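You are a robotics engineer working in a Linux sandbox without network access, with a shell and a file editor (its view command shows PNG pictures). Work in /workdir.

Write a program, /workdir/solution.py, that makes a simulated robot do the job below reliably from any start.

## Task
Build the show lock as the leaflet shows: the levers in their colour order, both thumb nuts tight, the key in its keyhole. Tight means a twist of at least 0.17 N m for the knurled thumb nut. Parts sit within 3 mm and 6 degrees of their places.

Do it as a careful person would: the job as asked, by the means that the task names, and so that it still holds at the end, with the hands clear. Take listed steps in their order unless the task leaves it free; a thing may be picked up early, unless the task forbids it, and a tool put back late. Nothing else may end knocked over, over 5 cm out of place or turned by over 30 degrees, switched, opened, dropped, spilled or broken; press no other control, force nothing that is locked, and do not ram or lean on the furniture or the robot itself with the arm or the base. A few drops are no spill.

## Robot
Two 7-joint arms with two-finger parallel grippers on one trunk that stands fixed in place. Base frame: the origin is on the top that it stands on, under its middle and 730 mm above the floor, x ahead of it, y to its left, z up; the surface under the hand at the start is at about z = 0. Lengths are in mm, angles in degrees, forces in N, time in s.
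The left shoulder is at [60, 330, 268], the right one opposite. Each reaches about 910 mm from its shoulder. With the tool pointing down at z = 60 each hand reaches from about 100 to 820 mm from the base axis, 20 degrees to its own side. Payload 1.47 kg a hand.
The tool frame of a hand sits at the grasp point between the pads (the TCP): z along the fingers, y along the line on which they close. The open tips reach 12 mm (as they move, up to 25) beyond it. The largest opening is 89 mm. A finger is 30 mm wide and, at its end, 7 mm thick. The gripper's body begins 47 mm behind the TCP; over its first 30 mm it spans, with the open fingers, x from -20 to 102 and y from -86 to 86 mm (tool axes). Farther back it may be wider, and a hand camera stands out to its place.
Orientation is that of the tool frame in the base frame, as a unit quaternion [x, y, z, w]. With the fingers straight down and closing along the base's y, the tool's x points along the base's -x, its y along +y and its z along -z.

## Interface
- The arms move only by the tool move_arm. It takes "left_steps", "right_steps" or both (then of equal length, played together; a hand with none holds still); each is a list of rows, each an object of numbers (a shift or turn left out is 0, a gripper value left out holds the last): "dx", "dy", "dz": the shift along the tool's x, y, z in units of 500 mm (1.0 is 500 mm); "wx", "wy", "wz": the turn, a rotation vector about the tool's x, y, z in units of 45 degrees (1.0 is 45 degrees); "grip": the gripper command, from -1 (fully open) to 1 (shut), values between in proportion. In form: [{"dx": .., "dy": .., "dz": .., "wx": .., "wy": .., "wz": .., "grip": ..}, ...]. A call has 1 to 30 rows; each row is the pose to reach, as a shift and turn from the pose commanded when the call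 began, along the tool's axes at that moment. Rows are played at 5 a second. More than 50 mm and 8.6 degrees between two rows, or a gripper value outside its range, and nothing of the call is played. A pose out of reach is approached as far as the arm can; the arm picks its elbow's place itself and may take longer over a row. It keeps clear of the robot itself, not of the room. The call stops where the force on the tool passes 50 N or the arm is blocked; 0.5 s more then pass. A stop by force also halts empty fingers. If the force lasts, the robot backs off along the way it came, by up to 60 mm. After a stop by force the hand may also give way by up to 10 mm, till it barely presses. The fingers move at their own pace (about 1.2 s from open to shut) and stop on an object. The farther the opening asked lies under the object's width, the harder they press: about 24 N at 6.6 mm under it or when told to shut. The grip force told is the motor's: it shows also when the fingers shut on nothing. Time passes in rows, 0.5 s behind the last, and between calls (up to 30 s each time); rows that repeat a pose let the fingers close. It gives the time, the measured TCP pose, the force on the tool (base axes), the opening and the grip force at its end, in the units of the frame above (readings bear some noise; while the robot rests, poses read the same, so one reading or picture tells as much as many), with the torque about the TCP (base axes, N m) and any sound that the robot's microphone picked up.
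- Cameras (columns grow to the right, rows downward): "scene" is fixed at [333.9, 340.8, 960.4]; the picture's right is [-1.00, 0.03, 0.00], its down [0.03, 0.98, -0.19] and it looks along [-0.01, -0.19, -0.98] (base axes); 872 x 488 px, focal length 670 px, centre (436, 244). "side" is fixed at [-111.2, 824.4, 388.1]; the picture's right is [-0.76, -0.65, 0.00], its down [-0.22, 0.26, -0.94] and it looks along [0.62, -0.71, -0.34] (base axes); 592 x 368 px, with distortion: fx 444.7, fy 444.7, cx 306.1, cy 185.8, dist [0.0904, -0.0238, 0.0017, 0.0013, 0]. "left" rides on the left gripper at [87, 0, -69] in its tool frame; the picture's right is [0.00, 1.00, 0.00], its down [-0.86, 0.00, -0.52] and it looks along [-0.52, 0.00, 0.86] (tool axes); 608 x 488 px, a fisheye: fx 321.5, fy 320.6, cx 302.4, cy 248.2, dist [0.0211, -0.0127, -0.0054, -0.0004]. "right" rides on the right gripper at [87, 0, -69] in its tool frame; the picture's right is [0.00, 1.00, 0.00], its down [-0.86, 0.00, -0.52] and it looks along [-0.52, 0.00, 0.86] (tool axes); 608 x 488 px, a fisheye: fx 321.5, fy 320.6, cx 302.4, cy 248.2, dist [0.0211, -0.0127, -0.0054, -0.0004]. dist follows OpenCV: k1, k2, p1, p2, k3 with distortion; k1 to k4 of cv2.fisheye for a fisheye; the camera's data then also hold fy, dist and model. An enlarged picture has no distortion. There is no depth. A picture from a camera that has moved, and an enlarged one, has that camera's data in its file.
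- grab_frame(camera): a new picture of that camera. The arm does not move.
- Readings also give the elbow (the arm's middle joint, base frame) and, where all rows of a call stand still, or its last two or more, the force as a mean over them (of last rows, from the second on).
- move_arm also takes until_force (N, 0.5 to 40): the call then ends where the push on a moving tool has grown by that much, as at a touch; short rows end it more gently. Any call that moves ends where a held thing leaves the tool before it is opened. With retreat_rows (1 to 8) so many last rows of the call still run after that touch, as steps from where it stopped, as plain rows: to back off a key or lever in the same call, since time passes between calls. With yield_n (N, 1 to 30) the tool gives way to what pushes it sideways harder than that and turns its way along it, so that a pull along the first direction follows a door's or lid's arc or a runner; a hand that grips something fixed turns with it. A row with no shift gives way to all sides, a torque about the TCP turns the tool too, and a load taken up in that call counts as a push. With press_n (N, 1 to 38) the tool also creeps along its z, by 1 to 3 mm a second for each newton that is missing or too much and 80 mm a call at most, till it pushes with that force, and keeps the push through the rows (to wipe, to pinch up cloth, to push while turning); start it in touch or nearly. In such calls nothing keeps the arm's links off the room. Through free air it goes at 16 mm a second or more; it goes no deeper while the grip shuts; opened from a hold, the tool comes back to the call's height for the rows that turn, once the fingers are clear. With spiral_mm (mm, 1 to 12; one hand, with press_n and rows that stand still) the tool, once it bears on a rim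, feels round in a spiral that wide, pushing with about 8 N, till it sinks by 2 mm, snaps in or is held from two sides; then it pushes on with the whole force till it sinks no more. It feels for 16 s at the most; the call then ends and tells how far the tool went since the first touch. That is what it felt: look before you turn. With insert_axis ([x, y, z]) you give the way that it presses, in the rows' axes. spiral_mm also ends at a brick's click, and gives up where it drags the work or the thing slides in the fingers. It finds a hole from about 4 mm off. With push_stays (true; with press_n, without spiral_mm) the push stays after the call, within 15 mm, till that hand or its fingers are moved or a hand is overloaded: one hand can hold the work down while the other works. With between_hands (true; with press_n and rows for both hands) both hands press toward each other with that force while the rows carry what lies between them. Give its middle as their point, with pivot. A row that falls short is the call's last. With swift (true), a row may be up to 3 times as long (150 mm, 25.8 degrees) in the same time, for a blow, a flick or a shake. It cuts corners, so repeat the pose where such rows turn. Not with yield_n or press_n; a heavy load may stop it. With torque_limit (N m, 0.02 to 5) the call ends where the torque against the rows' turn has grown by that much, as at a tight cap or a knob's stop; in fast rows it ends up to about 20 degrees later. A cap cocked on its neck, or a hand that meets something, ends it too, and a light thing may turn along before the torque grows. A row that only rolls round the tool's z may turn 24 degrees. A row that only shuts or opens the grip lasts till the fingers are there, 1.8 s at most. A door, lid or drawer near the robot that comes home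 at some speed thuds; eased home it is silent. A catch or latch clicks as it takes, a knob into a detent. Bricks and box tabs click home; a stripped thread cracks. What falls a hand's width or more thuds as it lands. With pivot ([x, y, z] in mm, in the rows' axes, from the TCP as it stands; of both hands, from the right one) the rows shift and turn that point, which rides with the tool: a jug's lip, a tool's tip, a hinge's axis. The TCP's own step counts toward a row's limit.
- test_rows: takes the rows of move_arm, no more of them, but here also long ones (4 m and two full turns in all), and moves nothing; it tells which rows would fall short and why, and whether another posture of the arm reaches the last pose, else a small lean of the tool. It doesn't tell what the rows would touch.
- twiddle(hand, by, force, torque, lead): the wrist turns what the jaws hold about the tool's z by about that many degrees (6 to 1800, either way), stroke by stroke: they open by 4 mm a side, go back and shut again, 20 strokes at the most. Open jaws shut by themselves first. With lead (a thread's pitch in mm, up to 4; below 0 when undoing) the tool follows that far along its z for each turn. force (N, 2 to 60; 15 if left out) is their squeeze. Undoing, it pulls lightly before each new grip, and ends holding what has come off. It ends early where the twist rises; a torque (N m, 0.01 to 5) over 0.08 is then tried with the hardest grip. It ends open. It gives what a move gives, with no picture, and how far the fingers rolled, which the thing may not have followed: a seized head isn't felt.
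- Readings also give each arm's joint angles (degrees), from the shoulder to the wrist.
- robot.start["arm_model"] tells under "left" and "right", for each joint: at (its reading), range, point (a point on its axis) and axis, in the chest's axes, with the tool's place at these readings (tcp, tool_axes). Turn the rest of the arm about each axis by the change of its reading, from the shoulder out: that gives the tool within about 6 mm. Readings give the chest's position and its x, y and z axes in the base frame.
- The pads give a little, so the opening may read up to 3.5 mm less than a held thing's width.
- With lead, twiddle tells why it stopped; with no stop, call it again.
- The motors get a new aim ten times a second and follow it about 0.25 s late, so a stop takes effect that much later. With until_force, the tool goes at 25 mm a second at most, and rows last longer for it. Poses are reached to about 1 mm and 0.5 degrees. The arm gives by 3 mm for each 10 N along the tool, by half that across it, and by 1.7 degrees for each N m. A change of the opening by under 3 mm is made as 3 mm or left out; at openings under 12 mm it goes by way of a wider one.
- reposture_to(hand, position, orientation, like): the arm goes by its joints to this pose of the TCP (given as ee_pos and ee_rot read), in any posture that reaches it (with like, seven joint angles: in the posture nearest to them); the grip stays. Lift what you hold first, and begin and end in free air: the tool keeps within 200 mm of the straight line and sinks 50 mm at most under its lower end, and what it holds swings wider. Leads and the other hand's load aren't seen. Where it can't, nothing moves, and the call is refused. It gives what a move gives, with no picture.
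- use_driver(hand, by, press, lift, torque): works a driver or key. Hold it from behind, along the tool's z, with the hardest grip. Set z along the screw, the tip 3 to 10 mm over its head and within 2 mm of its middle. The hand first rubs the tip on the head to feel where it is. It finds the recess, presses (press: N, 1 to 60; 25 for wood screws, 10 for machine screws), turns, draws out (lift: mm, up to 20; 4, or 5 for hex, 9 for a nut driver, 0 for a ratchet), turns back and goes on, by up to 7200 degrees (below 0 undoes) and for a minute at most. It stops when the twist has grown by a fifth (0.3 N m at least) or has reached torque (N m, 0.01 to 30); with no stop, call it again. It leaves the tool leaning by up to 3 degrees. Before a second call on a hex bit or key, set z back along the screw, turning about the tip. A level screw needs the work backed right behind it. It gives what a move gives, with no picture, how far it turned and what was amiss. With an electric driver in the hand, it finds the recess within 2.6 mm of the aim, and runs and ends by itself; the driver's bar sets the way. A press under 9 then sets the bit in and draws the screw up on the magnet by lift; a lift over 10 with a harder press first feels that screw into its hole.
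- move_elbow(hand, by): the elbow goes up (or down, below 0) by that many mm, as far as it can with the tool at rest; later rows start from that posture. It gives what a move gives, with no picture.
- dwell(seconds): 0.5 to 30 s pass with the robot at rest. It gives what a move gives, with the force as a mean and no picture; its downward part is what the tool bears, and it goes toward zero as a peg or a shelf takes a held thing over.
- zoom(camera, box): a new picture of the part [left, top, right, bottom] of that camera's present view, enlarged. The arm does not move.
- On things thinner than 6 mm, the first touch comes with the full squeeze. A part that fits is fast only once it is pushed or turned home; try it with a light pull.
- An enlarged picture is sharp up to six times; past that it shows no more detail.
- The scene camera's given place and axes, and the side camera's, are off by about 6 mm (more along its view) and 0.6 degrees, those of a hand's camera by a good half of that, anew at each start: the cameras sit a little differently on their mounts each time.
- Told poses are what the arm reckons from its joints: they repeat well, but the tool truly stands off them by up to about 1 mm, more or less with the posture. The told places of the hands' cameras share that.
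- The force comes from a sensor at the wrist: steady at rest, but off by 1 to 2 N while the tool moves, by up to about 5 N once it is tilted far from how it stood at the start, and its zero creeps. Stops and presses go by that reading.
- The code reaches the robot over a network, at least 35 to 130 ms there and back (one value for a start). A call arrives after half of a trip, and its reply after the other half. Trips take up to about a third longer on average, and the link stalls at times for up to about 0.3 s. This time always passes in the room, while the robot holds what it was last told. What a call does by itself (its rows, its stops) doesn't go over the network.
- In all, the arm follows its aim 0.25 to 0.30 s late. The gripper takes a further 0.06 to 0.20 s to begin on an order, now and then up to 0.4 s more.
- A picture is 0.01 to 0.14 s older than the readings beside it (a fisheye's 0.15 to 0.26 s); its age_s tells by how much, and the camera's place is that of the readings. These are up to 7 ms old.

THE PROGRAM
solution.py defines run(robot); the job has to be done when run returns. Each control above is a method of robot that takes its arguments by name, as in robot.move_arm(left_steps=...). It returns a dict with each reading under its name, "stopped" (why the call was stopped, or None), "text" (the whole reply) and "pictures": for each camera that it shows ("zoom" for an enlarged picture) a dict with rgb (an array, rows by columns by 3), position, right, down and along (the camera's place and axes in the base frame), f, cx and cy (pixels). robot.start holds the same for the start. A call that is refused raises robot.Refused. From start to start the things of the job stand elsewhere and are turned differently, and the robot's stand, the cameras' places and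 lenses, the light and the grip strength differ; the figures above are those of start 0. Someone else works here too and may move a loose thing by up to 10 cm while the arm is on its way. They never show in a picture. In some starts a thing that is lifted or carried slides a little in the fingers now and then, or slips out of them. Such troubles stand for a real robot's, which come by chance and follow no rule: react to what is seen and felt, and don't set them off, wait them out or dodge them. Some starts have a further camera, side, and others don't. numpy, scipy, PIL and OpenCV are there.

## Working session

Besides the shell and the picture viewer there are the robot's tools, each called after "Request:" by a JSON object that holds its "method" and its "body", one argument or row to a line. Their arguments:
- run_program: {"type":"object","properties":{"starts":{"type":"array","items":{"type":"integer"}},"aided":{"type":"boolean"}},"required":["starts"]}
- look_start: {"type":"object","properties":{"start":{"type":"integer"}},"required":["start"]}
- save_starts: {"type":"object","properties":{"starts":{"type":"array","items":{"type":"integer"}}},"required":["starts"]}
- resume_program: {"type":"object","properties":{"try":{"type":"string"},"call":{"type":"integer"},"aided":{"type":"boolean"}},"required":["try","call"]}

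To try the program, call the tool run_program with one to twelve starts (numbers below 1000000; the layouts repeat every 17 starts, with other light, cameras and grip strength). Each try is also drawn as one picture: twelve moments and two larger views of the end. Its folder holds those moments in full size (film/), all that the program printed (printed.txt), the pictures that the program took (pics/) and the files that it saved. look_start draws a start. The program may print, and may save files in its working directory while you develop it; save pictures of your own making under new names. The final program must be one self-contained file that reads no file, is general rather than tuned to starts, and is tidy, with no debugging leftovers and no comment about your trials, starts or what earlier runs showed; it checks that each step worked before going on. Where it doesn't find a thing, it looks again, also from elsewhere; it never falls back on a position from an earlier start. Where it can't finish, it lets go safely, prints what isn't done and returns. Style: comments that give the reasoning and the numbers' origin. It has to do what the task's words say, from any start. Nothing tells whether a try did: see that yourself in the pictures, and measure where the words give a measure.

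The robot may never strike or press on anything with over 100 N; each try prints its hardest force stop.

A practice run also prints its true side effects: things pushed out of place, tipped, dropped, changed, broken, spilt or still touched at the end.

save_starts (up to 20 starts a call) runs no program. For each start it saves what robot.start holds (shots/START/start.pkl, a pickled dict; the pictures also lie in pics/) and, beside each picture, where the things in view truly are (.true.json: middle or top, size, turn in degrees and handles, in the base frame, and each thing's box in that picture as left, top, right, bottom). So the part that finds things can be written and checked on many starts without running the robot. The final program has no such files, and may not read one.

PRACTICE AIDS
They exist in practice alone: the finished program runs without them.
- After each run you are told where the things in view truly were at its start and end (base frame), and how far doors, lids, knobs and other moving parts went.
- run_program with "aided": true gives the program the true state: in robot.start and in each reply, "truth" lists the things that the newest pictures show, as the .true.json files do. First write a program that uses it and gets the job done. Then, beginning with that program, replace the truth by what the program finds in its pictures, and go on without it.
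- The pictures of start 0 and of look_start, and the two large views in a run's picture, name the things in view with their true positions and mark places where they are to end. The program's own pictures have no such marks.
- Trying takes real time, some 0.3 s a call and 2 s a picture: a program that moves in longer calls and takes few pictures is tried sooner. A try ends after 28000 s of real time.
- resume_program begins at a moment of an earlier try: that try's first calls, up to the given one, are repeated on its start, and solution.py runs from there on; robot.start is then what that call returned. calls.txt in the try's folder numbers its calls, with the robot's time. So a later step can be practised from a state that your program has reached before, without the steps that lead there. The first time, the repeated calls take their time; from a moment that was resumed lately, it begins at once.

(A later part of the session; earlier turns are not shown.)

Request:
{"method": "run_program", "body": {
  "starts": [156,157,158,159,160,161,162,163,164,165,166,167]
}}

```text
start 156: the program ran to its end; ended at 1417 s after 735 calls; force stops 0; side effects: none; picture: runs/034_start156/film.png
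truly, at the start (base frame, mm): show lock case middle [220.0, 153.0, 31.0], turned -7.0 degrees; lock bolt middle [212.0, 304.0, 10.0], turned -3.0 degrees; red lock lever middle [478.0, 265.0, 20.0], turned 0.0 degrees; blue lock lever middle [478.0, 161.0, 20.0], turned 0.0 degrees; gold lock lever middle [478.0, 57.0, 20.0], turned 0.0 degrees; green lock lever middle [478.0, 213.0, 20.0], turned 0.0 degrees; purple lock lever middle [478.0, 109.0, 20.0], turned 0.0 degrees; pivot collar middle [250.0, 21.0, 21.0], turned -88.0 degrees; latch bar middle [328.0, 395.0, 10.0], turned 69.0 degrees; handle follower middle [236.0, -110.0, 16.0], turned -118.0 degrees; keyway sleeve middle [209.0, 48.0, 12.0], turned 95.0 degrees; clear lock cover middle [358.0, -59.0, 30.0], turned -88.0 degrees; show lock key middle [480.0, 363.0, 45.0], turned -109.0 degrees; knurled thumb nut middle [386.0, 426.0, 7.0], turned -146.0 degrees; knurled thumb nut middle [381.0, 178.0, 7.0], turned 17.0 degrees; key block middle [477.0, 364.0, 15.0], turned -109.0 degrees
truly, at the end (base frame, mm): show lock case middle [220.0, 153.0, 31.0], turned -8.0 degrees; lock bolt middle [242.0, 152.0, 33.0], turned -8.0 degrees; red lock lever middle [219.0, 155.0, 28.0], turned -8.0 degrees; blue lock lever middle [219.0, 155.0, 31.0], turned -8.0 degrees; gold lock lever middle [219.0, 155.0, 34.0], turned -9.0 degrees; green lock lever middle [219.0, 155.0, 37.0], turned -8.0 degrees; purple lock lever middle [219.0, 155.0, 40.0], turned -8.0 degrees; pivot collar middle [198.0, 158.0, 44.0], turned -78.0 degrees; latch bar middle [249.0, 183.0, 33.0], turned -9.0 degrees; handle follower middle [179.0, 185.0, 39.0], turned -8.0 degrees; keyway sleeve middle [219.0, 126.0, 35.0],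 turned -6.0 degrees; clear lock cover middle [220.0, 153.0, 59.0], turned -8.0 degrees; show lock key middle [219.0, 125.0, 62.0], turned -8.0 degrees; knurled thumb nut middle [166.0, 128.0, 58.0], turned 146.0 degrees; knurled thumb nut middle [272.0, 166.0, 58.0], turned -9.0 degrees; uncut steel key middle [474.0, -492.0, 19.0], turned -90.0 degrees
Another attempt is needed: the part has slipped out of the fingers.
The lock is built.

start 157: the program ran to its end; ended at 1460 s after 738 calls; force stops 0; side effects: none; picture: runs/034_start157/film.png
truly, at the start (base frame, mm): show lock case middle [267.0, 154.0, 31.0], turned 82.0 degrees; lock bolt middle [215.0, 333.0, 10.0], turned -178.0 degrees; red lock lever middle [478.0, 265.0, 20.0], turned 0.0 degrees; blue lock lever middle [478.0, 161.0, 20.0], turned 0.0 degrees; gold lock lever middle [478.0, 57.0, 20.0], turned 0.0 degrees; green lock lever middle [478.0, 213.0, 20.0], turned 0.0 degrees; purple lock lever middle [478.0, 109.0, 20.0], turned 0.0 degrees; pivot collar middle [387.0, 119.0, 21.0], turned -106.0 degrees; latch bar middle [121.0, 102.0, 10.0], turned 90.0 degrees; handle follower middle [263.0, -57.0, 16.0], turned -8.0 degrees; keyway sleeve middle [442.0, -86.0, 12.0], turned -19.0 degrees; clear lock cover middle [343.0, -61.0, 30.0], turned -94.0 degrees; show lock key middle [420.0, 390.0, 45.0], turned -81.0 degrees; knurled thumb nut middle [332.0, 307.0, 7.0], turned -117.0 degrees; knurled thumb nut middle [291.0, 412.0, 7.0], turned 154.0 degrees; key block middle [417.0, 390.0, 15.0], turned -81.0 degrees
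truly, at the end (base frame, mm): show lock case middle [266.0, 154.0, 31.0], turned 82.0 degrees; lock bolt middle [267.0, 175.0, 33.0], turned 82.0 degrees; red lock lever middle [264.0, 153.0, 28.0], turned 83.0 degrees; blue lock lever middle [264.0, 153.0, 30.0], turned 82.0 degrees; gold lock lever middle [264.0, 153.0, 34.0], turned 83.0 degrees; green lock lever middle [264.0, 153.0, 37.0], turned 82.0 degrees; purple lock lever middle [264.0, 153.0, 40.0], turned 82.0 degrees; pivot collar middle [261.0, 132.0, 44.0], turned -106.0 degrees; latch bar middle [236.0, 183.0, 33.0], turned 82.0 degrees; handle follower middle [235.0, 113.0, 39.0], turned 83.0 degrees; keyway sleeve middle [293.0, 152.0, 35.0], turned 82.0 degrees; clear lock cover middle [267.0, 154.0, 59.0], turned 82.0 degrees; show lock key middle [294.0, 151.0, 62.0], turned 82.0 degrees; knurled thumb nut middle [254.0, 206.0, 58.0], turned -171.0 degrees; knurled thumb nut middle [291.0, 100.0, 58.0], turned 84.0 degrees; uncut steel key middle [474.0, -492.0, 19.0], turned -90.0 degrees
Another attempt is needed: the part has slipped out of the fingers.
The lock is built.

start 158: the program ran to its end; ended at 1222 s after 629 calls; force stops 0; side effects: none; picture: runs/034_start158/film.png
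truly, at the start (base frame, mm): show lock case middle [314.0, 161.0, 31.0], turned -90.0 degrees; lock bolt middle [293.0, 308.0, 10.0], turned 10.0 degrees; red lock lever middle [478.0, 265.0, 20.0], turned 0.0 degrees; blue lock lever middle [478.0, 161.0, 20.0], turned 0.0 degrees; gold lock lever middle [478.0, 57.0, 20.0], turned 0.0 degrees; green lock lever middle [478.0, 213.0, 20.0], turned 0.0 degrees; purple lock lever middle [478.0, 109.0, 20.0], turned 0.0 degrees; pivot collar middle [188.0, 67.0, 21.0], turned -127.0 degrees; latch bar middle [205.0, 372.0, 10.0], turned 165.0 degrees; handle follower middle [193.0, -45.0, 16.0], turned 33.0 degrees; keyway sleeve middle [408.0, 59.0, 12.0], turned -165.0 degrees; clear lock cover middle [473.0, -46.0, 12.0], turned -102.0 degrees; show lock key middle [363.0, 421.0, 45.0], turned -114.0 degrees; knurled thumb nut middle [506.0, 363.0, 7.0], turned 64.0 degrees; knurled thumb nut middle [191.0, 275.0, 7.0], turned -107.0 degrees; key block middle [361.0, 422.0, 15.0], turned -114.0 degrees
truly, at the end (base frame, mm): show lock case middle [314.0, 161.0, 31.0], turned -90.0 degrees; lock bolt middle [316.0, 140.0, 33.0], turned -90.0 degrees; red lock lever middle [316.0, 162.0, 28.0], turned -90.0 degrees; blue lock lever middle [316.0, 163.0, 31.0], turned -90.0 degrees; gold lock lever middle [316.0, 162.0, 34.0], turned -90.0 degrees; green lock lever middle [316.0, 162.0, 37.0], turned -90.0 degrees; purple lock lever middle [316.0, 163.0, 40.0], turned -90.0 degrees; pivot collar middle [316.0, 183.0, 44.0], turned -98.0 degrees; latch bar middle [347.0, 135.0, 33.0], turned -91.0 degrees; handle follower middle [339.0, 206.0, 39.0], turned 90.0 degrees; keyway sleeve middle [287.0, 158.0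, 35.0], turned -91.0 degrees; clear lock cover middle [314.0, 160.0, 59.0], turned -90.0 degrees; show lock key middle [286.0, 158.0, 62.0], turned -90.0 degrees; knurled thumb nut middle [282.0, 211.0, 58.0], turned -21.0 degrees; knurled thumb nut middle [333.0, 111.0, 58.0], turned -175.0 degrees; uncut steel key middle [474.0, -492.0, 19.0], turned -90.0 degrees
The lock is built.

start 159: the program ran to its end; ended at 1224 s after 627 calls; force stops 0; side effects: none; picture: runs/034_start159/film.png
truly, at the start (base frame, mm): show lock case middle [318.0, 158.0, 31.0], turned -93.0 degrees; lock bolt middle [172.0, 254.0, 10.0], turned 13.0 degrees; red lock lever middle [478.0, 265.0, 20.0], turned 0.0 degrees; blue lock lever middle [478.0, 161.0, 20.0], turned 0.0 degrees; gold lock lever middle [478.0, 57.0, 20.0], turned 0.0 degrees; green lock lever middle [478.0, 213.0, 20.0], turned 0.0 degrees; purple lock lever middle [478.0, 109.0, 20.0], turned 0.0 degrees; pivot collar middle [173.0, 117.0, 21.0], turned -117.0 degrees; latch bar middle [199.0, 317.0, 10.0], turned -12.0 degrees; handle follower middle [135.0, 64.0, 16.0], turned 31.0 degrees; keyway sleeve middle [243.0, 35.0, 12.0], turned -38.0 degrees; clear lock cover middle [426.0, -65.0, 25.0], turned -168.0 degrees; show lock key middle [472.0, 392.0, 45.0], turned -86.0 degrees; knurled thumb nut middle [352.0, 340.0, 7.0], turned -103.0 degrees; knurled thumb nut middle [413.0, 359.0, 7.0], turned -90.0 degrees; key block middle [469.0, 392.0, 15.0], turned -86.0 degrees
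truly, at the end (base frame, mm): show lock case middle [318.0, 159.0, 31.0], turned -93.0 degrees; lock bolt middle [318.0, 137.0, 33.0], turned -93.0 degrees; red lock lever middle [319.0, 160.0, 28.0], turned -93.0 degrees; blue lock lever middle [319.0, 160.0, 30.0], turned -93.0 degrees; gold lock lever middle [320.0, 159.0, 34.0], turned -93.0 degrees; green lock lever middle [319.0, 160.0, 37.0], turned -94.0 degrees; purple lock lever middle [319.0, 160.0, 40.0], turned -94.0 degrees; pivot collar middle [321.0, 180.0, 44.0], turned -87.0 degrees; latch bar middle [350.0, 132.0, 33.0], turned -94.0 degrees; handle follower middle [346.0, 202.0, 39.0], turned 86.0 degrees; keyway sleeve middle [291.0, 158.0, 35.0], turned -92.0 degrees; clear lock cover middle [318.0, 158.0, 59.0], turned -93.0 degrees; show lock key middle [290.0, 157.0, 62.0], turned -93.0 degrees; knurled thumb nut middle [335.0, 108.0, 58.0], turned -161.0 degrees; knurled thumb nut middle [288.0, 210.0, 58.0], turned -144.0 degrees; uncut steel key middle [474.0, -492.0, 19.0], turned -90.0 degrees
The lock is built.

start 160: the program ran to its end; ended at 1699 s after 901 calls; force stops 0; side effects: none; picture: runs/034_start160/film.png
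truly, at the start (base frame, mm): show lock case middle [173.0, 157.0, 31.0], turned 99.0 degrees; lock bolt middle [208.0, 308.0, 10.0], turned 8.0 degrees; red lock lever middle [489.0, 260.0, 20.0], turned -1.0 degrees; blue lock lever middle [487.0, 156.0, 20.0], turned -1.0 degrees; gold lock lever middle [485.0, 52.0, 20.0], turned -1.0 degrees; green lock lever middle [488.0, 208.0, 20.0], turned -1.0 degrees; purple lock lever middle [486.0, 104.0, 20.0], turned -1.0 degrees; pivot collar middle [263.0, -2.0, 21.0], turned -101.0 degrees; latch bar middle [203.0, 416.0, 10.0], turned -53.0 degrees; handle follower middle [403.0, 297.0, 16.0], turned 124.0 degrees; keyway sleeve middle [206.0, -72.0, 12.0], turned 57.0 degrees; clear lock cover middle [379.0, 37.0, 27.0], turned 94.0 degrees; show lock key middle [436.0, 388.0, 45.0], turned -115.0 degrees; knurled thumb nut middle [411.0, 149.0, 7.0], turned 134.0 degrees; knurled thumb nut middle [369.0, 390.0, 7.0], turned -81.0 degrees; cover rest middle [350.0, -8.0, 9.0], turned -89.0 degrees
truly, at the end (base frame, mm): show lock case middle [193.0, 126.0, 31.0], turned 100.0 degrees; lock bolt middle [188.0, 146.0, 33.0], turned 100.0 degrees; red lock lever middle [191.0, 124.0, 28.0], turned 99.0 degrees; blue lock lever middle [191.0, 124.0, 31.0], turned 99.0 degrees; gold lock lever middle [191.0, 124.0, 34.0], turned 99.0 degrees; green lock lever middle [192.0, 124.0, 37.0], turned 99.0 degrees; purple lock lever middle [192.0, 124.0, 40.0], turned 99.0 degrees; pivot collar middle [195.0, 104.0, 44.0], turned -100.0 degrees; latch bar middle [156.0, 145.0, 33.0], turned 99.0 degrees; handle follower middle [175.0, 77.0, 39.0], turned 100.0 degrees; keyway sleeve middle [220.0, 132.0, 35.0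], turned 97.0 degrees; clear lock cover middle [193.0, 125.0, 59.0], turned 100.0 degrees; show lock key middle [220.0, 133.0, 62.0], turned 99.0 degrees; knurled thumb nut middle [165.0, 172.0, 58.0], turned -166.0 degrees; knurled thumb nut middle [233.0, 82.0, 58.0], turned -167.0 degrees; uncut steel key middle [474.0, -492.0, 19.0], turned -90.0 degrees
Another attempt is needed: the fingers met something above the bolt.
Another attempt is needed: the cover has slid too far in the fingers.
Another attempt is needed: the part has slipped out of the fingers.
Another attempt is needed: the nut has slid too far in the fingers.
The lock is built.

start 161: the program ran to its end; ended at 1300 s after 643 calls; force stops 0; side effects: none; picture: runs/034_start161/film.png
truly, at the start (base frame, mm): show lock case middle [276.0, 131.0, 31.0], turned -90.0 degrees; lock bolt middle [233.0, 252.0, 10.0], turned -1.0 degrees; red lock lever middle [428.0, 215.0, 20.0], turned 0.0 degrees; blue lock lever middle [428.0, 111.0, 20.0], turned 0.0 degrees; gold lock lever middle [428.0, 7.0, 20.0], turned 0.0 degrees; green lock lever middle [428.0, 163.0, 20.0], turned 0.0 degrees; purple lock lever middle [428.0, 59.0, 20.0], turned 0.0 degrees; pivot collar middle [265.0, 2.0, 21.0], turned -93.0 degrees; latch bar middle [276.0, 338.0, 10.0], turned -53.0 degrees; handle follower middle [143.0, 2.0, 16.0], turned -38.0 degrees; keyway sleeve middle [128.0, 119.0, 12.0], turned 14.0 degrees; clear lock cover middle [197.0, -129.0, 21.0], turned 3.0 degrees; show lock key middle [378.0, 307.0, 45.0], turned -71.0 degrees; knurled thumb nut middle [533.0, 333.0, 7.0], turned 58.0 degrees; knurled thumb nut middle [125.0, 261.0, 7.0], turned 74.0 degrees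; show lock leaflet middle [595.0, 72.0, 133.0], turned -88.0 degrees
truly, at the end (base frame, mm): show lock case middle [277.0, 132.0, 31.0], turned -91.0 degrees; lock bolt middle [278.0, 110.0, 33.0], turned -91.0 degrees; red lock lever middle [279.0, 133.0, 28.0], turned -91.0 degrees; blue lock lever middle [279.0, 133.0, 31.0], turned -91.0 degrees; gold lock lever middle [279.0, 133.0, 34.0], turned -90.0 degrees; green lock lever middle [279.0, 134.0, 37.0], turned -92.0 degrees; purple lock lever middle [279.0, 133.0, 40.0], turned -90.0 degrees; pivot collar middle [279.0, 154.0, 44.0], turned -79.0 degrees; latch bar middle [310.0, 107.0, 33.0], turned -91.0 degrees; handle follower middle [303.0, 176.0, 39.0], turned -91.0 degrees; keyway sleeve middle [250.0, 131.0, 35.0], turned -92.0 degrees; clear lock cover middle [277.0, 132.0, 59.0], turned -91.0 degrees; show lock key middle [250.0, 131.0, 62.0], turned -91.0 degrees; knurled thumb nut middle [246.0, 182.0, 58.0], turned -74.0 degrees; knurled thumb nut middle [295.0, 82.0, 58.0], turned 60.0 degrees; carriage leaflet middle [593.0, -439.0, 133.0], turned -90.0 degrees
The lock is built.

start 162: the program ran to its end; ended at 1396 s after 734 calls; force stops 0; side effects: none; picture: runs/034_start162/film.png
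truly, at the start (base frame, mm): show lock case middle [284.0, 137.0, 31.0], turned -90.0 degrees; lock bolt middle [91.0, 189.0, 10.0], turned 39.0 degrees; red lock lever middle [431.0, 173.0, 20.0], turned 1.0 degrees; blue lock lever middle [433.0, 69.0, 20.0], turned 1.0 degrees; gold lock lever middle [434.0, -35.0, 20.0], turned 1.0 degrees; green lock lever middle [432.0, 121.0, 20.0], turned 1.0 degrees; purple lock lever middle [433.0, 17.0, 20.0], turned 1.0 degrees; pivot collar middle [110.0, 47.0, 21.0], turned -122.0 degrees; latch bar middle [160.0, 300.0, 10.0], turned -115.0 degrees; handle follower middle [162.0, 96.0, 16.0], turned 61.0 degrees; keyway sleeve middle [419.0, -185.0, 12.0], turned -173.0 degrees; clear lock cover middle [284.0, -97.0, 27.0], turned -80.0 degrees; show lock key middle [307.0, 340.0, 45.0], turned -52.0 degrees; knurled thumb nut middle [422.0, 273.0, 7.0], turned 28.0 degrees; knurled thumb nut middle [222.0, 262.0, 7.0], turned -143.0 degrees; lever rack middle [434.0, 69.0, 9.0], turned -89.0 degrees
truly, at the end (base frame, mm): show lock case middle [284.0, 137.0, 31.0], turned -90.0 degrees; lock bolt middle [287.0, 116.0, 33.0], turned -89.0 degrees; red lock lever middle [287.0, 139.0, 28.0], turned -90.0 degrees; blue lock lever middle [286.0, 139.0, 30.0], turned -89.0 degrees; gold lock lever middle [287.0, 139.0, 34.0], turned -90.0 degrees; green lock lever middle [287.0, 139.0, 37.0], turned -90.0 degrees; purple lock lever middle [287.0, 139.0, 40.0], turned -88.0 degrees; pivot collar middle [287.0, 159.0, 44.0], turned -57.0 degrees; latch bar middle [318.0, 113.0, 33.0], turned -91.0 degrees; handle follower middle [310.0, 182.0, 39.0], turned 90.0 degrees; keyway sleeve middle [258.0, 135.0,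 35.0], turned -90.0 degrees; clear lock cover middle [285.0, 137.0, 59.0], turned -90.0 degrees; show lock key middle [257.0, 135.0, 62.0], turned -90.0 degrees; knurled thumb nut middle [304.0, 87.0, 58.0], turned -37.0 degrees; knurled thumb nut middle [252.0, 187.0, 58.0], turned -170.0 degrees; carriage leaflet middle [593.0, -439.0, 133.0], turned -90.0 degrees
Another attempt is needed: the fingers do not hold the latch bar as they should.
The lock is built.

start 163: the program ran to its end; ended at 1642 s after 836 calls; force stops 0; side effects: none; picture: runs/034_start163/film.png
truly, at the start (base frame, mm): show lock case middle [216.0, 118.0, 31.0], turned 93.0 degrees; lock bolt middle [339.0, 202.0, 10.0], turned -102.0 degrees; red lock lever middle [428.0, 215.0, 20.0], turned 0.0 degrees; blue lock lever middle [428.0, 111.0, 20.0], turned 0.0 degrees; gold lock lever middle [428.0, 7.0, 20.0], turned 0.0 degrees; green lock lever middle [428.0, 163.0, 20.0], turned 0.0 degrees; purple lock lever middle [428.0, 59.0, 20.0], turned 0.0 degrees; pivot collar middle [223.0, -57.0, 21.0], turned -70.0 degrees; latch bar middle [418.0, 379.0, 10.0], turned 137.0 degrees; handle follower middle [390.0, -171.0, 16.0], turned 139.0 degrees; keyway sleeve middle [186.0, -132.0, 12.0], turned 76.0 degrees; clear lock cover middle [344.0, -57.0, 30.0], turned -28.0 degrees; show lock key middle [427.0, 285.0, 45.0], turned -89.0 degrees; knurled thumb nut middle [283.0, 323.0, 7.0], turned 35.0 degrees; knurled thumb nut middle [203.0, 289.0, 7.0], turned -109.0 degrees; cover rest middle [324.0, -74.0, 9.0], turned -90.0 degrees
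truly, at the end (base frame, mm): show lock case middle [216.0, 118.0, 31.0], turned 93.0 degrees; lock bolt middle [213.0, 139.0, 33.0], turned 93.0 degrees; red lock lever middle [214.0, 116.0, 28.0], turned 93.0 degrees; blue lock lever middle [214.0, 117.0, 30.0], turned 93.0 degrees; gold lock lever middle [214.0, 117.0, 34.0], turned 93.0 degrees; green lock lever middle [214.0, 116.0, 37.0], turned 93.0 degrees; purple lock lever middle [214.0, 116.0, 40.0], turned 92.0 degrees; pivot collar middle [216.0, 95.0, 44.0], turned -57.0 degrees; latch bar middle [182.0, 141.0, 33.0], turned 92.0 degrees; handle follower middle [192.0, 72.0, 39.0], turned 94.0 degrees; keyway sleeve middle [243.0, 121.0, 35.0], turned 90.0 degrees; clear lock cover middle [217.0, 117.0, 59.0], turned 93.0 degrees; show lock key middle [244.0, 121.0, 62.0], turned 92.0 degrees; knurled thumb nut middle [194.0, 167.0, 58.0], turned 24.0 degrees; knurled thumb nut middle [251.0, 69.0, 58.0], turned -160.0 degrees; carriage leaflet middle [593.0, -439.0, 133.0], turned -90.0 degrees
Another attempt is needed: the fingers do not hold the latch bar as they should.
Another attempt is needed: the right arm has fallen short of its goal.
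Another attempt is needed: the right arm has fallen short of its goal.
Another attempt is needed: the part has slipped out of the fingers.
The lock is built.

start 164: the program ran to its end; ended at 1247 s after 626 calls; force stops 0; side effects: none; picture: runs/034_start164/film.png
truly, at the start (base frame, mm): show lock case middle [355.0, 130.0, 31.0], turned 90.0 degrees; lock bolt middle [203.0, -6.0, 10.0], turned 99.0 degrees; red lock lever middle [478.0, 215.0, 20.0], turned 0.0 degrees; blue lock lever middle [478.0, 111.0, 20.0], turned 0.0 degrees; gold lock lever middle [478.0, 7.0, 20.0], turned 0.0 degrees; green lock lever middle [478.0, 163.0, 20.0], turned 0.0 degrees; purple lock lever middle [478.0, 59.0, 20.0], turned 0.0 degrees; pivot collar middle [139.0, 90.0, 21.0], turned -122.0 degrees; latch bar middle [293.0, 307.0, 10.0], turned 69.0 degrees; handle follower middle [265.0, -164.0, 16.0], turned 115.0 degrees; keyway sleeve middle [275.0, -42.0, 12.0], turned -8.0 degrees; clear lock cover middle [413.0, -75.0, 30.0], turned 50.0 degrees; show lock key middle [437.0, 320.0, 45.0], turned -119.0 degrees; knurled thumb nut middle [193.0, 110.0, 7.0], turned -60.0 degrees; knurled thumb nut middle [362.0, 257.0, 7.0], turned -20.0 degrees; cover rest middle [399.0, -101.0, 9.0], turned -80.0 degrees
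truly, at the end (base frame, mm): show lock case middle [355.0, 130.0, 31.0], turned 90.0 degrees; lock bolt middle [353.0, 151.0, 33.0], turned 90.0 degrees; red lock lever middle [353.0, 129.0, 28.0], turned 90.0 degrees; blue lock lever middle [353.0, 129.0, 30.0], turned 90.0 degrees; gold lock lever middle [353.0, 129.0, 34.0], turned 90.0 degrees; green lock lever middle [353.0, 129.0, 37.0], turned 90.0 degrees; purple lock lever middle [353.0, 129.0, 40.0], turned 89.0 degrees; pivot collar middle [352.0, 108.0, 44.0], turned -67.0 degrees; latch bar middle [321.0, 154.0, 33.0], turned 89.0 degrees; handle follower middle [329.0, 85.0, 39.0], turned 90.0 degrees; keyway sleeve middle [382.0, 132.0, 35.0], turned 87.0 degrees; clear lock cover middle [355.0, 131.0, 59.0], turned 90.0 degrees; show lock key middle [383.0, 133.0, 62.0], turned 90.0 degrees; knurled thumb nut middle [387.0, 80.0, 58.0], turned -111.0 degrees; knurled thumb nut middle [335.0, 180.0, 58.0], turned -13.0 degrees; brass pattern key middle [474.0, -478.0, 19.0], turned -90.0 degrees
Another attempt is needed: the fingers do not hold the nut as they should.
The lock is built.

start 165: the program ran to its end; ended at 1401 s after 701 calls; force stops 0; side effects: none; picture: runs/034_start165/film.png
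truly, at the start (base frame, mm): show lock case middle [277.0, 167.0, 31.0], turned 175.0 degrees; lock bolt middle [192.0, 314.0, 10.0], turned 3.0 degrees; red lock lever middle [478.0, 265.0, 20.0], turned 0.0 degrees; blue lock lever middle [478.0, 161.0, 20.0], turned 0.0 degrees; gold lock lever middle [478.0, 57.0, 20.0], turned 0.0 degrees; green lock lever middle [478.0, 213.0, 20.0], turned 0.0 degrees; purple lock lever middle [478.0, 109.0, 20.0], turned 0.0 degrees; pivot collar middle [286.0, 28.0, 21.0], turned -96.0 degrees; latch bar middle [185.0, 376.0, 10.0], turned -2.0 degrees; handle follower middle [71.0, 127.0, 16.0], turned 96.0 degrees; keyway sleeve middle [249.0, -22.0, 12.0], turned 60.0 degrees; clear lock cover middle [348.0, -73.0, 30.0], turned -177.0 degrees; show lock key middle [343.0, 334.0, 45.0], turned -76.0 degrees; knurled thumb nut middle [333.0, 274.0, 7.0], turned 15.0 degrees; knurled thumb nut middle [338.0, 426.0, 7.0], turned 176.0 degrees; key block middle [340.0, 333.0, 15.0], turned -76.0 degrees
truly, at the end (base frame, mm): show lock case middle [276.0, 166.0, 31.0], turned 175.0 degrees; lock bolt middle [255.0, 166.0, 33.0], turned 175.0 degrees; red lock lever middle [277.0, 165.0, 28.0], turned 175.0 degrees; blue lock lever middle [277.0, 165.0, 31.0], turned 175.0 degrees; gold lock lever middle [278.0, 165.0, 34.0], turned 175.0 degrees; green lock lever middle [277.0, 164.0, 37.0], turned 175.0 degrees; purple lock lever middle [277.0, 164.0, 40.0], turned 175.0 degrees; pivot collar middle [298.0, 163.0, 44.0], turned -81.0 degrees; latch bar middle [248.0, 136.0, 33.0], turned 174.0 degrees; handle follower middle [319.0, 137.0, 39.0], turned -5.0 degrees; keyway sleeve middle [277.0, 194.0, 35.0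], turned 175.0 degrees; clear lock cover middle [277.0, 167.0, 59.0], turned 175.0 degrees; show lock key middle [277.0, 194.0, 62.0], turned 175.0 degrees; knurled thumb nut middle [329.0, 194.0, 58.0], turned 47.0 degrees; knurled thumb nut middle [225.0, 151.0, 58.0], turned 96.0 degrees; uncut steel key middle [474.0, -492.0, 19.0], turned -90.0 degrees
The lock is built.

start 166: the program ran to its end; ended at 1355 s after 694 calls; force stops 0; side effects: none; picture: runs/034_start166/film.png
truly, at the start (base frame, mm): show lock case middle [242.0, 118.0, 31.0], turned -179.0 degrees; lock bolt middle [296.0, 230.0, 10.0], turned -171.0 degrees; red lock lever middle [486.0, 220.0, 20.0], turned 0.0 degrees; blue lock lever middle [487.0, 116.0, 20.0], turned 0.0 degrees; gold lock lever middle [487.0, 12.0, 20.0], turned 0.0 degrees; green lock lever middle [487.0, 168.0, 20.0], turned 0.0 degrees; purple lock lever middle [487.0, 64.0, 20.0], turned 0.0 degrees; pivot collar middle [235.0, -60.0, 21.0], turned -120.0 degrees; latch bar middle [327.0, 316.0, 10.0], turned 164.0 degrees; handle follower middle [118.0, 70.0, 16.0], turned 101.0 degrees; keyway sleeve middle [172.0, -55.0, 12.0], turned -73.0 degrees; clear lock cover middle [376.0, -79.0, 30.0], turned 87.0 degrees; show lock key middle [487.0, 298.0, 45.0], turned -113.0 degrees; knurled thumb nut middle [416.0, 364.0, 7.0], turned 52.0 degrees; knurled thumb nut middle [412.0, 164.0, 7.0], turned 20.0 degrees; show lock leaflet middle [646.0, 75.0, 133.0], turned -90.0 degrees
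truly, at the end (base frame, mm): show lock case middle [242.0, 118.0, 31.0], turned -179.0 degrees; lock bolt middle [221.0, 115.0, 33.0], turned -179.0 degrees; red lock lever middle [243.0, 115.0, 28.0], turned -179.0 degrees; blue lock lever middle [243.0, 116.0, 30.0], turned -178.0 degrees; gold lock lever middle [243.0, 115.0, 34.0], turned -179.0 degrees; green lock lever middle [243.0, 115.0, 37.0], turned -179.0 degrees; purple lock lever middle [244.0, 116.0, 40.0], turned -178.0 degrees; pivot collar middle [264.0, 116.0, 44.0], turned -97.0 degrees; latch bar middle [217.0, 84.0, 33.0], turned -180.0 degrees; handle follower middle [287.0, 93.0, 39.0], turned 1.0 degrees; keyway sleeve middle [240.0, 144.0, 35.0], turned -178.0 degrees; clear lock cover middle [242.0, 118.0, 59.0], turned -179.0 degrees; show lock key middle [241.0, 144.0, 62.0], turned -179.0 degrees; knurled thumb nut middle [291.0, 151.0, 58.0], turned -7.0 degrees; knurled thumb nut middle [192.0, 98.0, 58.0], turned -53.0 degrees; brass pattern key middle [474.0, -478.0, 19.0], turned -90.0 degrees
The lock is built.

start 167: the program ran to its end; ended at 1587 s after 879 calls; force stops 0; side effects: none; picture: runs/034_start167/film.png
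truly, at the start (base frame, mm): show lock case middle [349.0, 191.0, 31.0], turned -91.0 degrees; lock bolt middle [175.0, 236.0, 10.0], turned -14.0 degrees; red lock lever middle [474.0, 277.0, 20.0], turned 0.0 degrees; blue lock lever middle [473.0, 173.0, 20.0], turned 0.0 degrees; gold lock lever middle [472.0, 69.0, 20.0], turned 0.0 degrees; green lock lever middle [473.0, 225.0, 20.0], turned 0.0 degrees; purple lock lever middle [473.0, 121.0, 20.0], turned 0.0 degrees; pivot collar middle [309.0, 66.0, 21.0], turned -89.0 degrees; latch bar middle [226.0, 334.0, 10.0], turned -34.0 degrees; handle follower middle [161.0, 129.0, 16.0], turned -175.0 degrees; keyway sleeve middle [482.0, -10.0, 12.0], turned -59.0 degrees; clear lock cover middle [337.0, -79.0, 26.0], turned 176.0 degrees; show lock key middle [367.0, 378.0, 45.0], turned -77.0 degrees; knurled thumb nut middle [137.0, 380.0, 7.0], turned -56.0 degrees; knurled thumb nut middle [526.0, 349.0, 7.0], turned 168.0 degrees; show lock leaflet middle [638.0, 74.0, 133.0], turned -91.0 degrees
truly, at the end (base frame, mm): show lock case middle [349.0, 191.0, 31.0], turned -91.0 degrees; lock bolt middle [350.0, 171.0, 33.0], turned -91.0 degrees; red lock lever middle [352.0, 193.0, 28.0], turned -90.0 degrees; blue lock lever middle [351.0, 193.0, 30.0], turned -91.0 degrees; gold lock lever middle [351.0, 193.0, 34.0], turned -89.0 degrees; green lock lever middle [351.0, 193.0, 37.0], turned -89.0 degrees; purple lock lever middle [351.0, 193.0, 40.0], turned -89.0 degrees; pivot collar middle [351.0, 214.0, 44.0], turned -75.0 degrees; latch bar middle [382.0, 166.0, 33.0], turned -92.0 degrees; handle follower middle [375.0, 236.0, 39.0], turned 90.0 degrees; keyway sleeve middle [322.0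, 190.0, 35.0], turned -90.0 degrees; clear lock cover middle [349.0, 191.0, 59.0], turned -91.0 degrees; show lock key middle [321.0, 189.0, 62.0], turned -91.0 degrees; knurled thumb nut middle [318.0, 242.0, 58.0], turned -99.0 degrees; knurled thumb nut middle [368.0, 141.0, 58.0], turned 133.0 degrees; uncut steel key middle [474.0, -492.0, 19.0], turned -90.0 degrees
Another attempt is needed: the fingers do not hold the bolt as they should.
Another attempt is needed: the part has slipped out of the fingers.
Another attempt is needed: no arm can get at the nut.
The lock is built.
```

```bash
cd /workdir
cmp solution.py keep/solution_034.py && echo "solution.py = the file that ran in 034"; python3 dev/lint.py; ls runs/034_start167 | head -20; grep -n "open(\|pickle\|truth\|np.load\|imread\|imwrite" solution.py; grep -n -i "start [0-9]\|run [0-9]\|trial\|debug\|TODO\|layout" solution.py
for s in 156 157 158 159 160 161 162 163 164 165 166 167; do echo -n "$s twiddles: "; grep -c twiddle runs/034_start$s/calls.txt; done; grep twiddle runs/034_start167/calls.txt | head; sed -n 1,37p solution.py
```

```text
solution.py = the file that ran in 034
once only: []
undefined: set()
calls.txt
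film
film.png
pics
printed.txt
solution.py
156 twiddles: 8
157 twiddles: 8
158 twiddles: 8
159 twiddles: 8
160 twiddles: 8
161 twiddles: 8
162 twiddles: 8
163 twiddles: 8
164 twiddles: 8
165 twiddles: 8
166 twiddles: 8
167 twiddles: 8
777 1190.1 s twiddle
778 1250.2 s twiddle
779 1276.3 s twiddle
780 1292.8 s twiddle
828 1414.7 s twiddle
829 1475.2 s twiddle
830 1508.8 s twiddle
831 1518.6 s twiddle
"""Builds the show lock as its leaflet shows.

The hand cameras do all the seeing. Each thing has an edge model; colour says where to look,
and fitting the model to an enlarged picture says exactly where it is. The cameras are first
calibrated on the lock case. Before a part goes in, the part in the fingers and the case are
measured from the same spot, so that slips and the arm's own errors cancel. Every step is
checked by touch and by sight before the next begins.

Sizes were measured on close pictures of the parts, seats on the leaflet's view from above.
"""
import re
from collections import Counter, namedtuple
from contextlib import suppress
from dataclasses import dataclass, field
from functools import cache, cached_property
from itertools import chain, compress, islice, product

import cv2
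import numpy as np
from numpy.linalg import inv
from scipy.optimize import least_squares
from scipy.spatial import ConvexHull
from scipy.spatial.transform import Rotation


class Trouble(Exception):
    """A step did not work out; it may be worth another attempt."""


class OutOfReach(Trouble):
    """It will not work out as long as the case stands where it does."""


class Setback(Exception):
    """A step that was done has come undone."""
```

```bash
cd /workdir; cat > /tmp/chk.py <<'E'
import numpy as np
# true end poses of run 034 as reported: case, bolt, 5 levers, collar, latch, follower, sleeve, cover, key, 2 nuts
D={156:"220 153 31 -8|242 152 33 -8|219 155 28 -8|219 155 31 -8|219 155 34 -9|219 155 37 -8|219 155 40 -8|198 158 44 0|249 183 33 -9|179 185 39 -8|219 126 35 -6|220 153 59 -8|219 125 62 -8|166 128 58 0|272 166 58 0",
157:"266 154 31 82|267 175 33 82|264 153 28 83|264 153 30 82|264 153 34 83|264 153 37 82|264 153 40 82|261 132 44 0|236 183 33 82|235 113 39 83|293 152 35 82|267 154 59 82|294 151 62 82|254 206 58 0|291 100 58 0",
158:"314 161 31 -90|316 140 33 -90|316 162 28 -90|316 163 31 -90|316 162 34 -90|316 162 37 -90|316 163 40 -90|316 183 44 0|347 135 33 -91|339 206 39 90|287 158 35 -91|314 160 59 -90|286 158 62 -90|282 211 58 0|333 111 58 0",
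159:"318 159 31 -93|318 137 33 -93|319 160 28 -93|319 160 30 -93|320 159 34 -93|319 160 37 -94|319 160 40 -94|321 180 44 0|350 132 33 -94|346 202 39 86|291 158 35 -92|318 158 59 -93|290 157 62 -93|335 108 58 0|288 210 58 0",
160:"193 126 31 100|188 146 33 100|191 124 28 99|191 124 31 99|191 124 34 99|192 124 37 99|192 124 40 99|195 104 44 0|156 145 33 99|175 77 39 100|220 132 35 97|193 125 59 100|220 133 62 99|165 172 58 0|233 82 58 0",
161:"277 132 31 -91|278 110 33 -91|279 133 28 -91|279 133 31 -91|279 133 34 -90|279 134 37 -92|279 133 40 -90|279 154 44 0|310 107 33 -91|303 176 39 -91|250 131 35 -92|277 132 59 -91|250 131 62 -91|246 182 58 0|295 82 58 0",
162:"284 137 31 -90|287 116 33 -89|287 139 28 -90|286 139 30 -89|287 139 34 -90|287 139 37 -90|287 139 40 -88|287 159 44 0|318 113 33 -91|310 182 39 90|258 135 35 -90|285 137 59 -90|257 135 62 -90|304 87 58 0|252 187 58 0",
163:"216 118 31 93|213 139 33 93|214 116 28 93|214 117 30 93|214 117 34 93|214 116 37 93|214 116 40 92|216 95 44 0|182 141 33 92|192 72 39 94|243 121 35 90|217 117 59 93|244 121 62 92|194 167 58 0|251 69 58 0",
164:"355 130 31 90|353 151 33 90|353 129 28 90|353 129 30 90|353 129 34 90|353 129 37 90|353 129 40 89|352 108 44 0|321 154 33 89|329 85 39 90|382 132 35 87|355 131 59 90|383 133 62 90|387 80 58 0|335 180 58 0",
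165:"276 166 31 175|255 166 33 175|277 165 28 175|277 165 31 175|278 165 34 175|277 164 37 175|277 164 40 175|298 163 44 0|248 136 33 174|319 137 39 -5|277 194 35 175|277 167 59 175|277 194 62 175|329 194 58 0|225 151 58 0",
166:"242 118 31 -179|221 115 33 -179|243 115 28 -179|243 116 30 -178|243 115 34 -179|243 115 37 -179|244 116 40 -178|264 116 44 0|217 84 33 -180|287 93 39 1|240 144 35 -178|242 118 59 -179|241 144 62 -179|291 151 58 0|192 98 58 0",
167:"349 191 31 -91|350 171 33 -91|352 193 28 -90|351 193 30 -91|351 193 34 -89|351 193 37 -89|351 193 40 -89|351 214 44 0|382 166 33 -92|375 236 39 90|322 190 35 -90|349 191 59 -91|321 189 62 -91|318 242 58 0|368 141 58 0"}
N="bolt red blue gold green purple collar latch follower sleeve cover key nut nut".split()
P=[(21,2,33),(-1,2,27.7),(-1,2,30.7),(-1,2,33.7),(-1,2,36.7),(-1,2,39.7),(-22,2,43.8),(25,33,32.6),(-45,26,38.8),(2,-27,34.5),(0,0,58),(2,-27.5,61.5),(-50,-32,57.5),(50,19.5,57.5)]
for s,t in D.items():
    A=np.array([r.split() for r in t.split('|')],float); c=A[0]; a=np.radians(c[3]); R=np.array([[np.cos(a),np.sin(a)],[-np.sin(a),np.cos(a)]])
    L=np.c_[(A[1:,:2]-c[:2])@R.T,A[1:,2]]
    if L[12,0]>0: L[[12,13]]=L[[13,12]]
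    d=np.linalg.norm(L-P,axis=1); per=np.array([360]*14); per[8]=180
    w=np.abs((A[1:,3]-c[3]+per/2)%per-per/2); w[[6,12,13]]=0
    print(s,f'worst {d.max():.1f} mm ({N[d.argmax()]}), {w.max():.0f} deg ({N[w.argmax()]})')
E
python3 /tmp/chk.py
```

```text
156 worst 1.1 mm (key), 2 deg (sleeve)
157 worst 1.4 mm (cover), 1 deg (red)
158 worst 1.4 mm (cover), 1 deg (latch)
159 worst 1.6 mm (key), 1 deg (green)
160 worst 1.4 mm (cover), 3 deg (sleeve)
161 worst 1.2 mm (bolt), 1 deg (gold)
162 worst 1.5 mm (latch), 2 deg (purple)
163 worst 1.7 mm (cover), 3 deg (sleeve)
164 worst 1.5 mm (latch), 3 deg (sleeve)
165 worst 1.7 mm (cover), 1 deg (latch)
166 worst 2.1 mm (key), 1 deg (blue)
167 worst 1.5 mm (red), 2 deg (gold)
```

View /workdir/runs/034_start167/film.png

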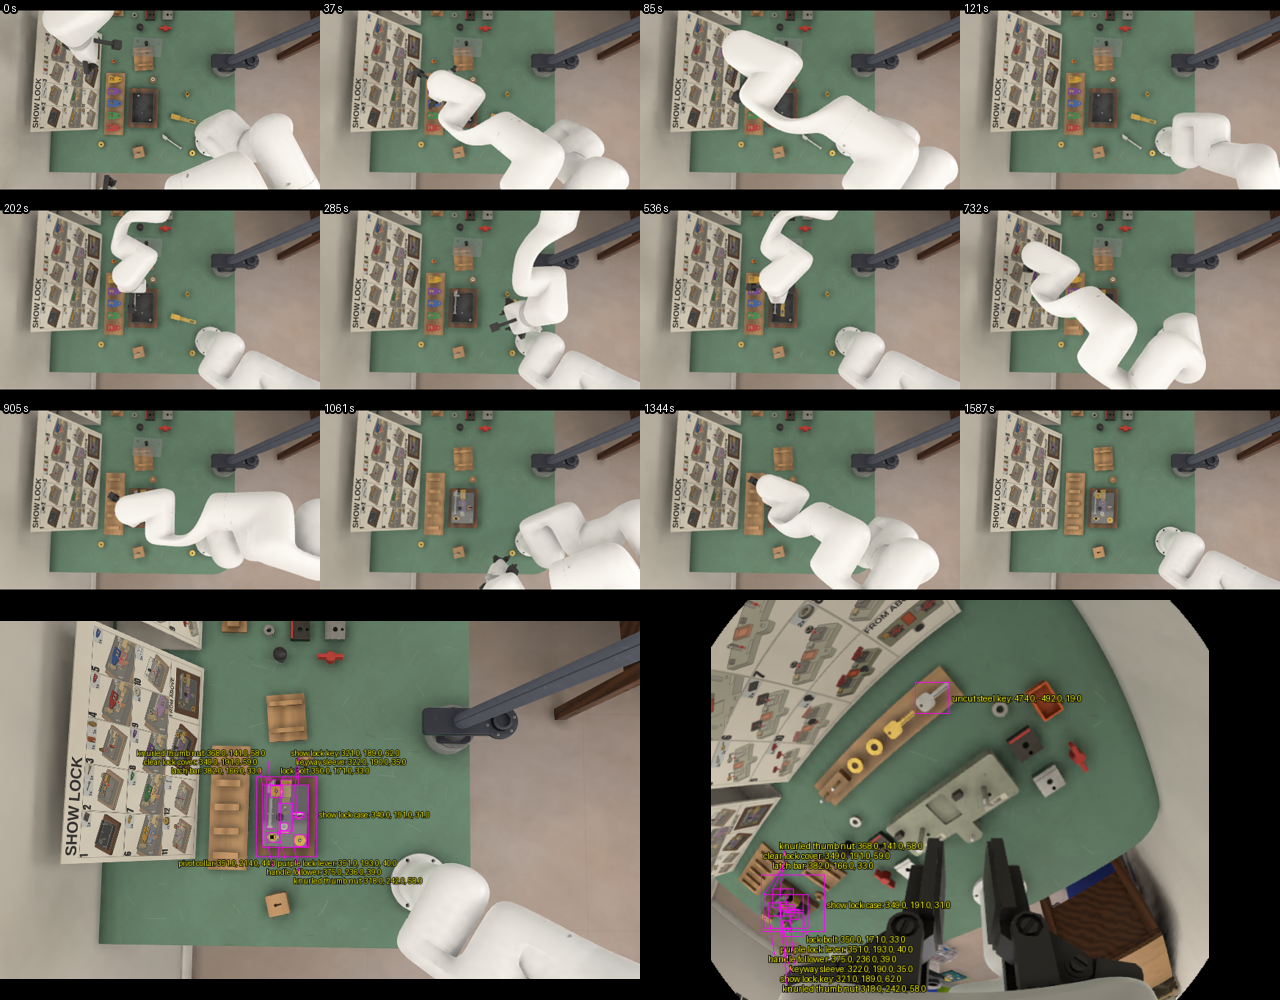

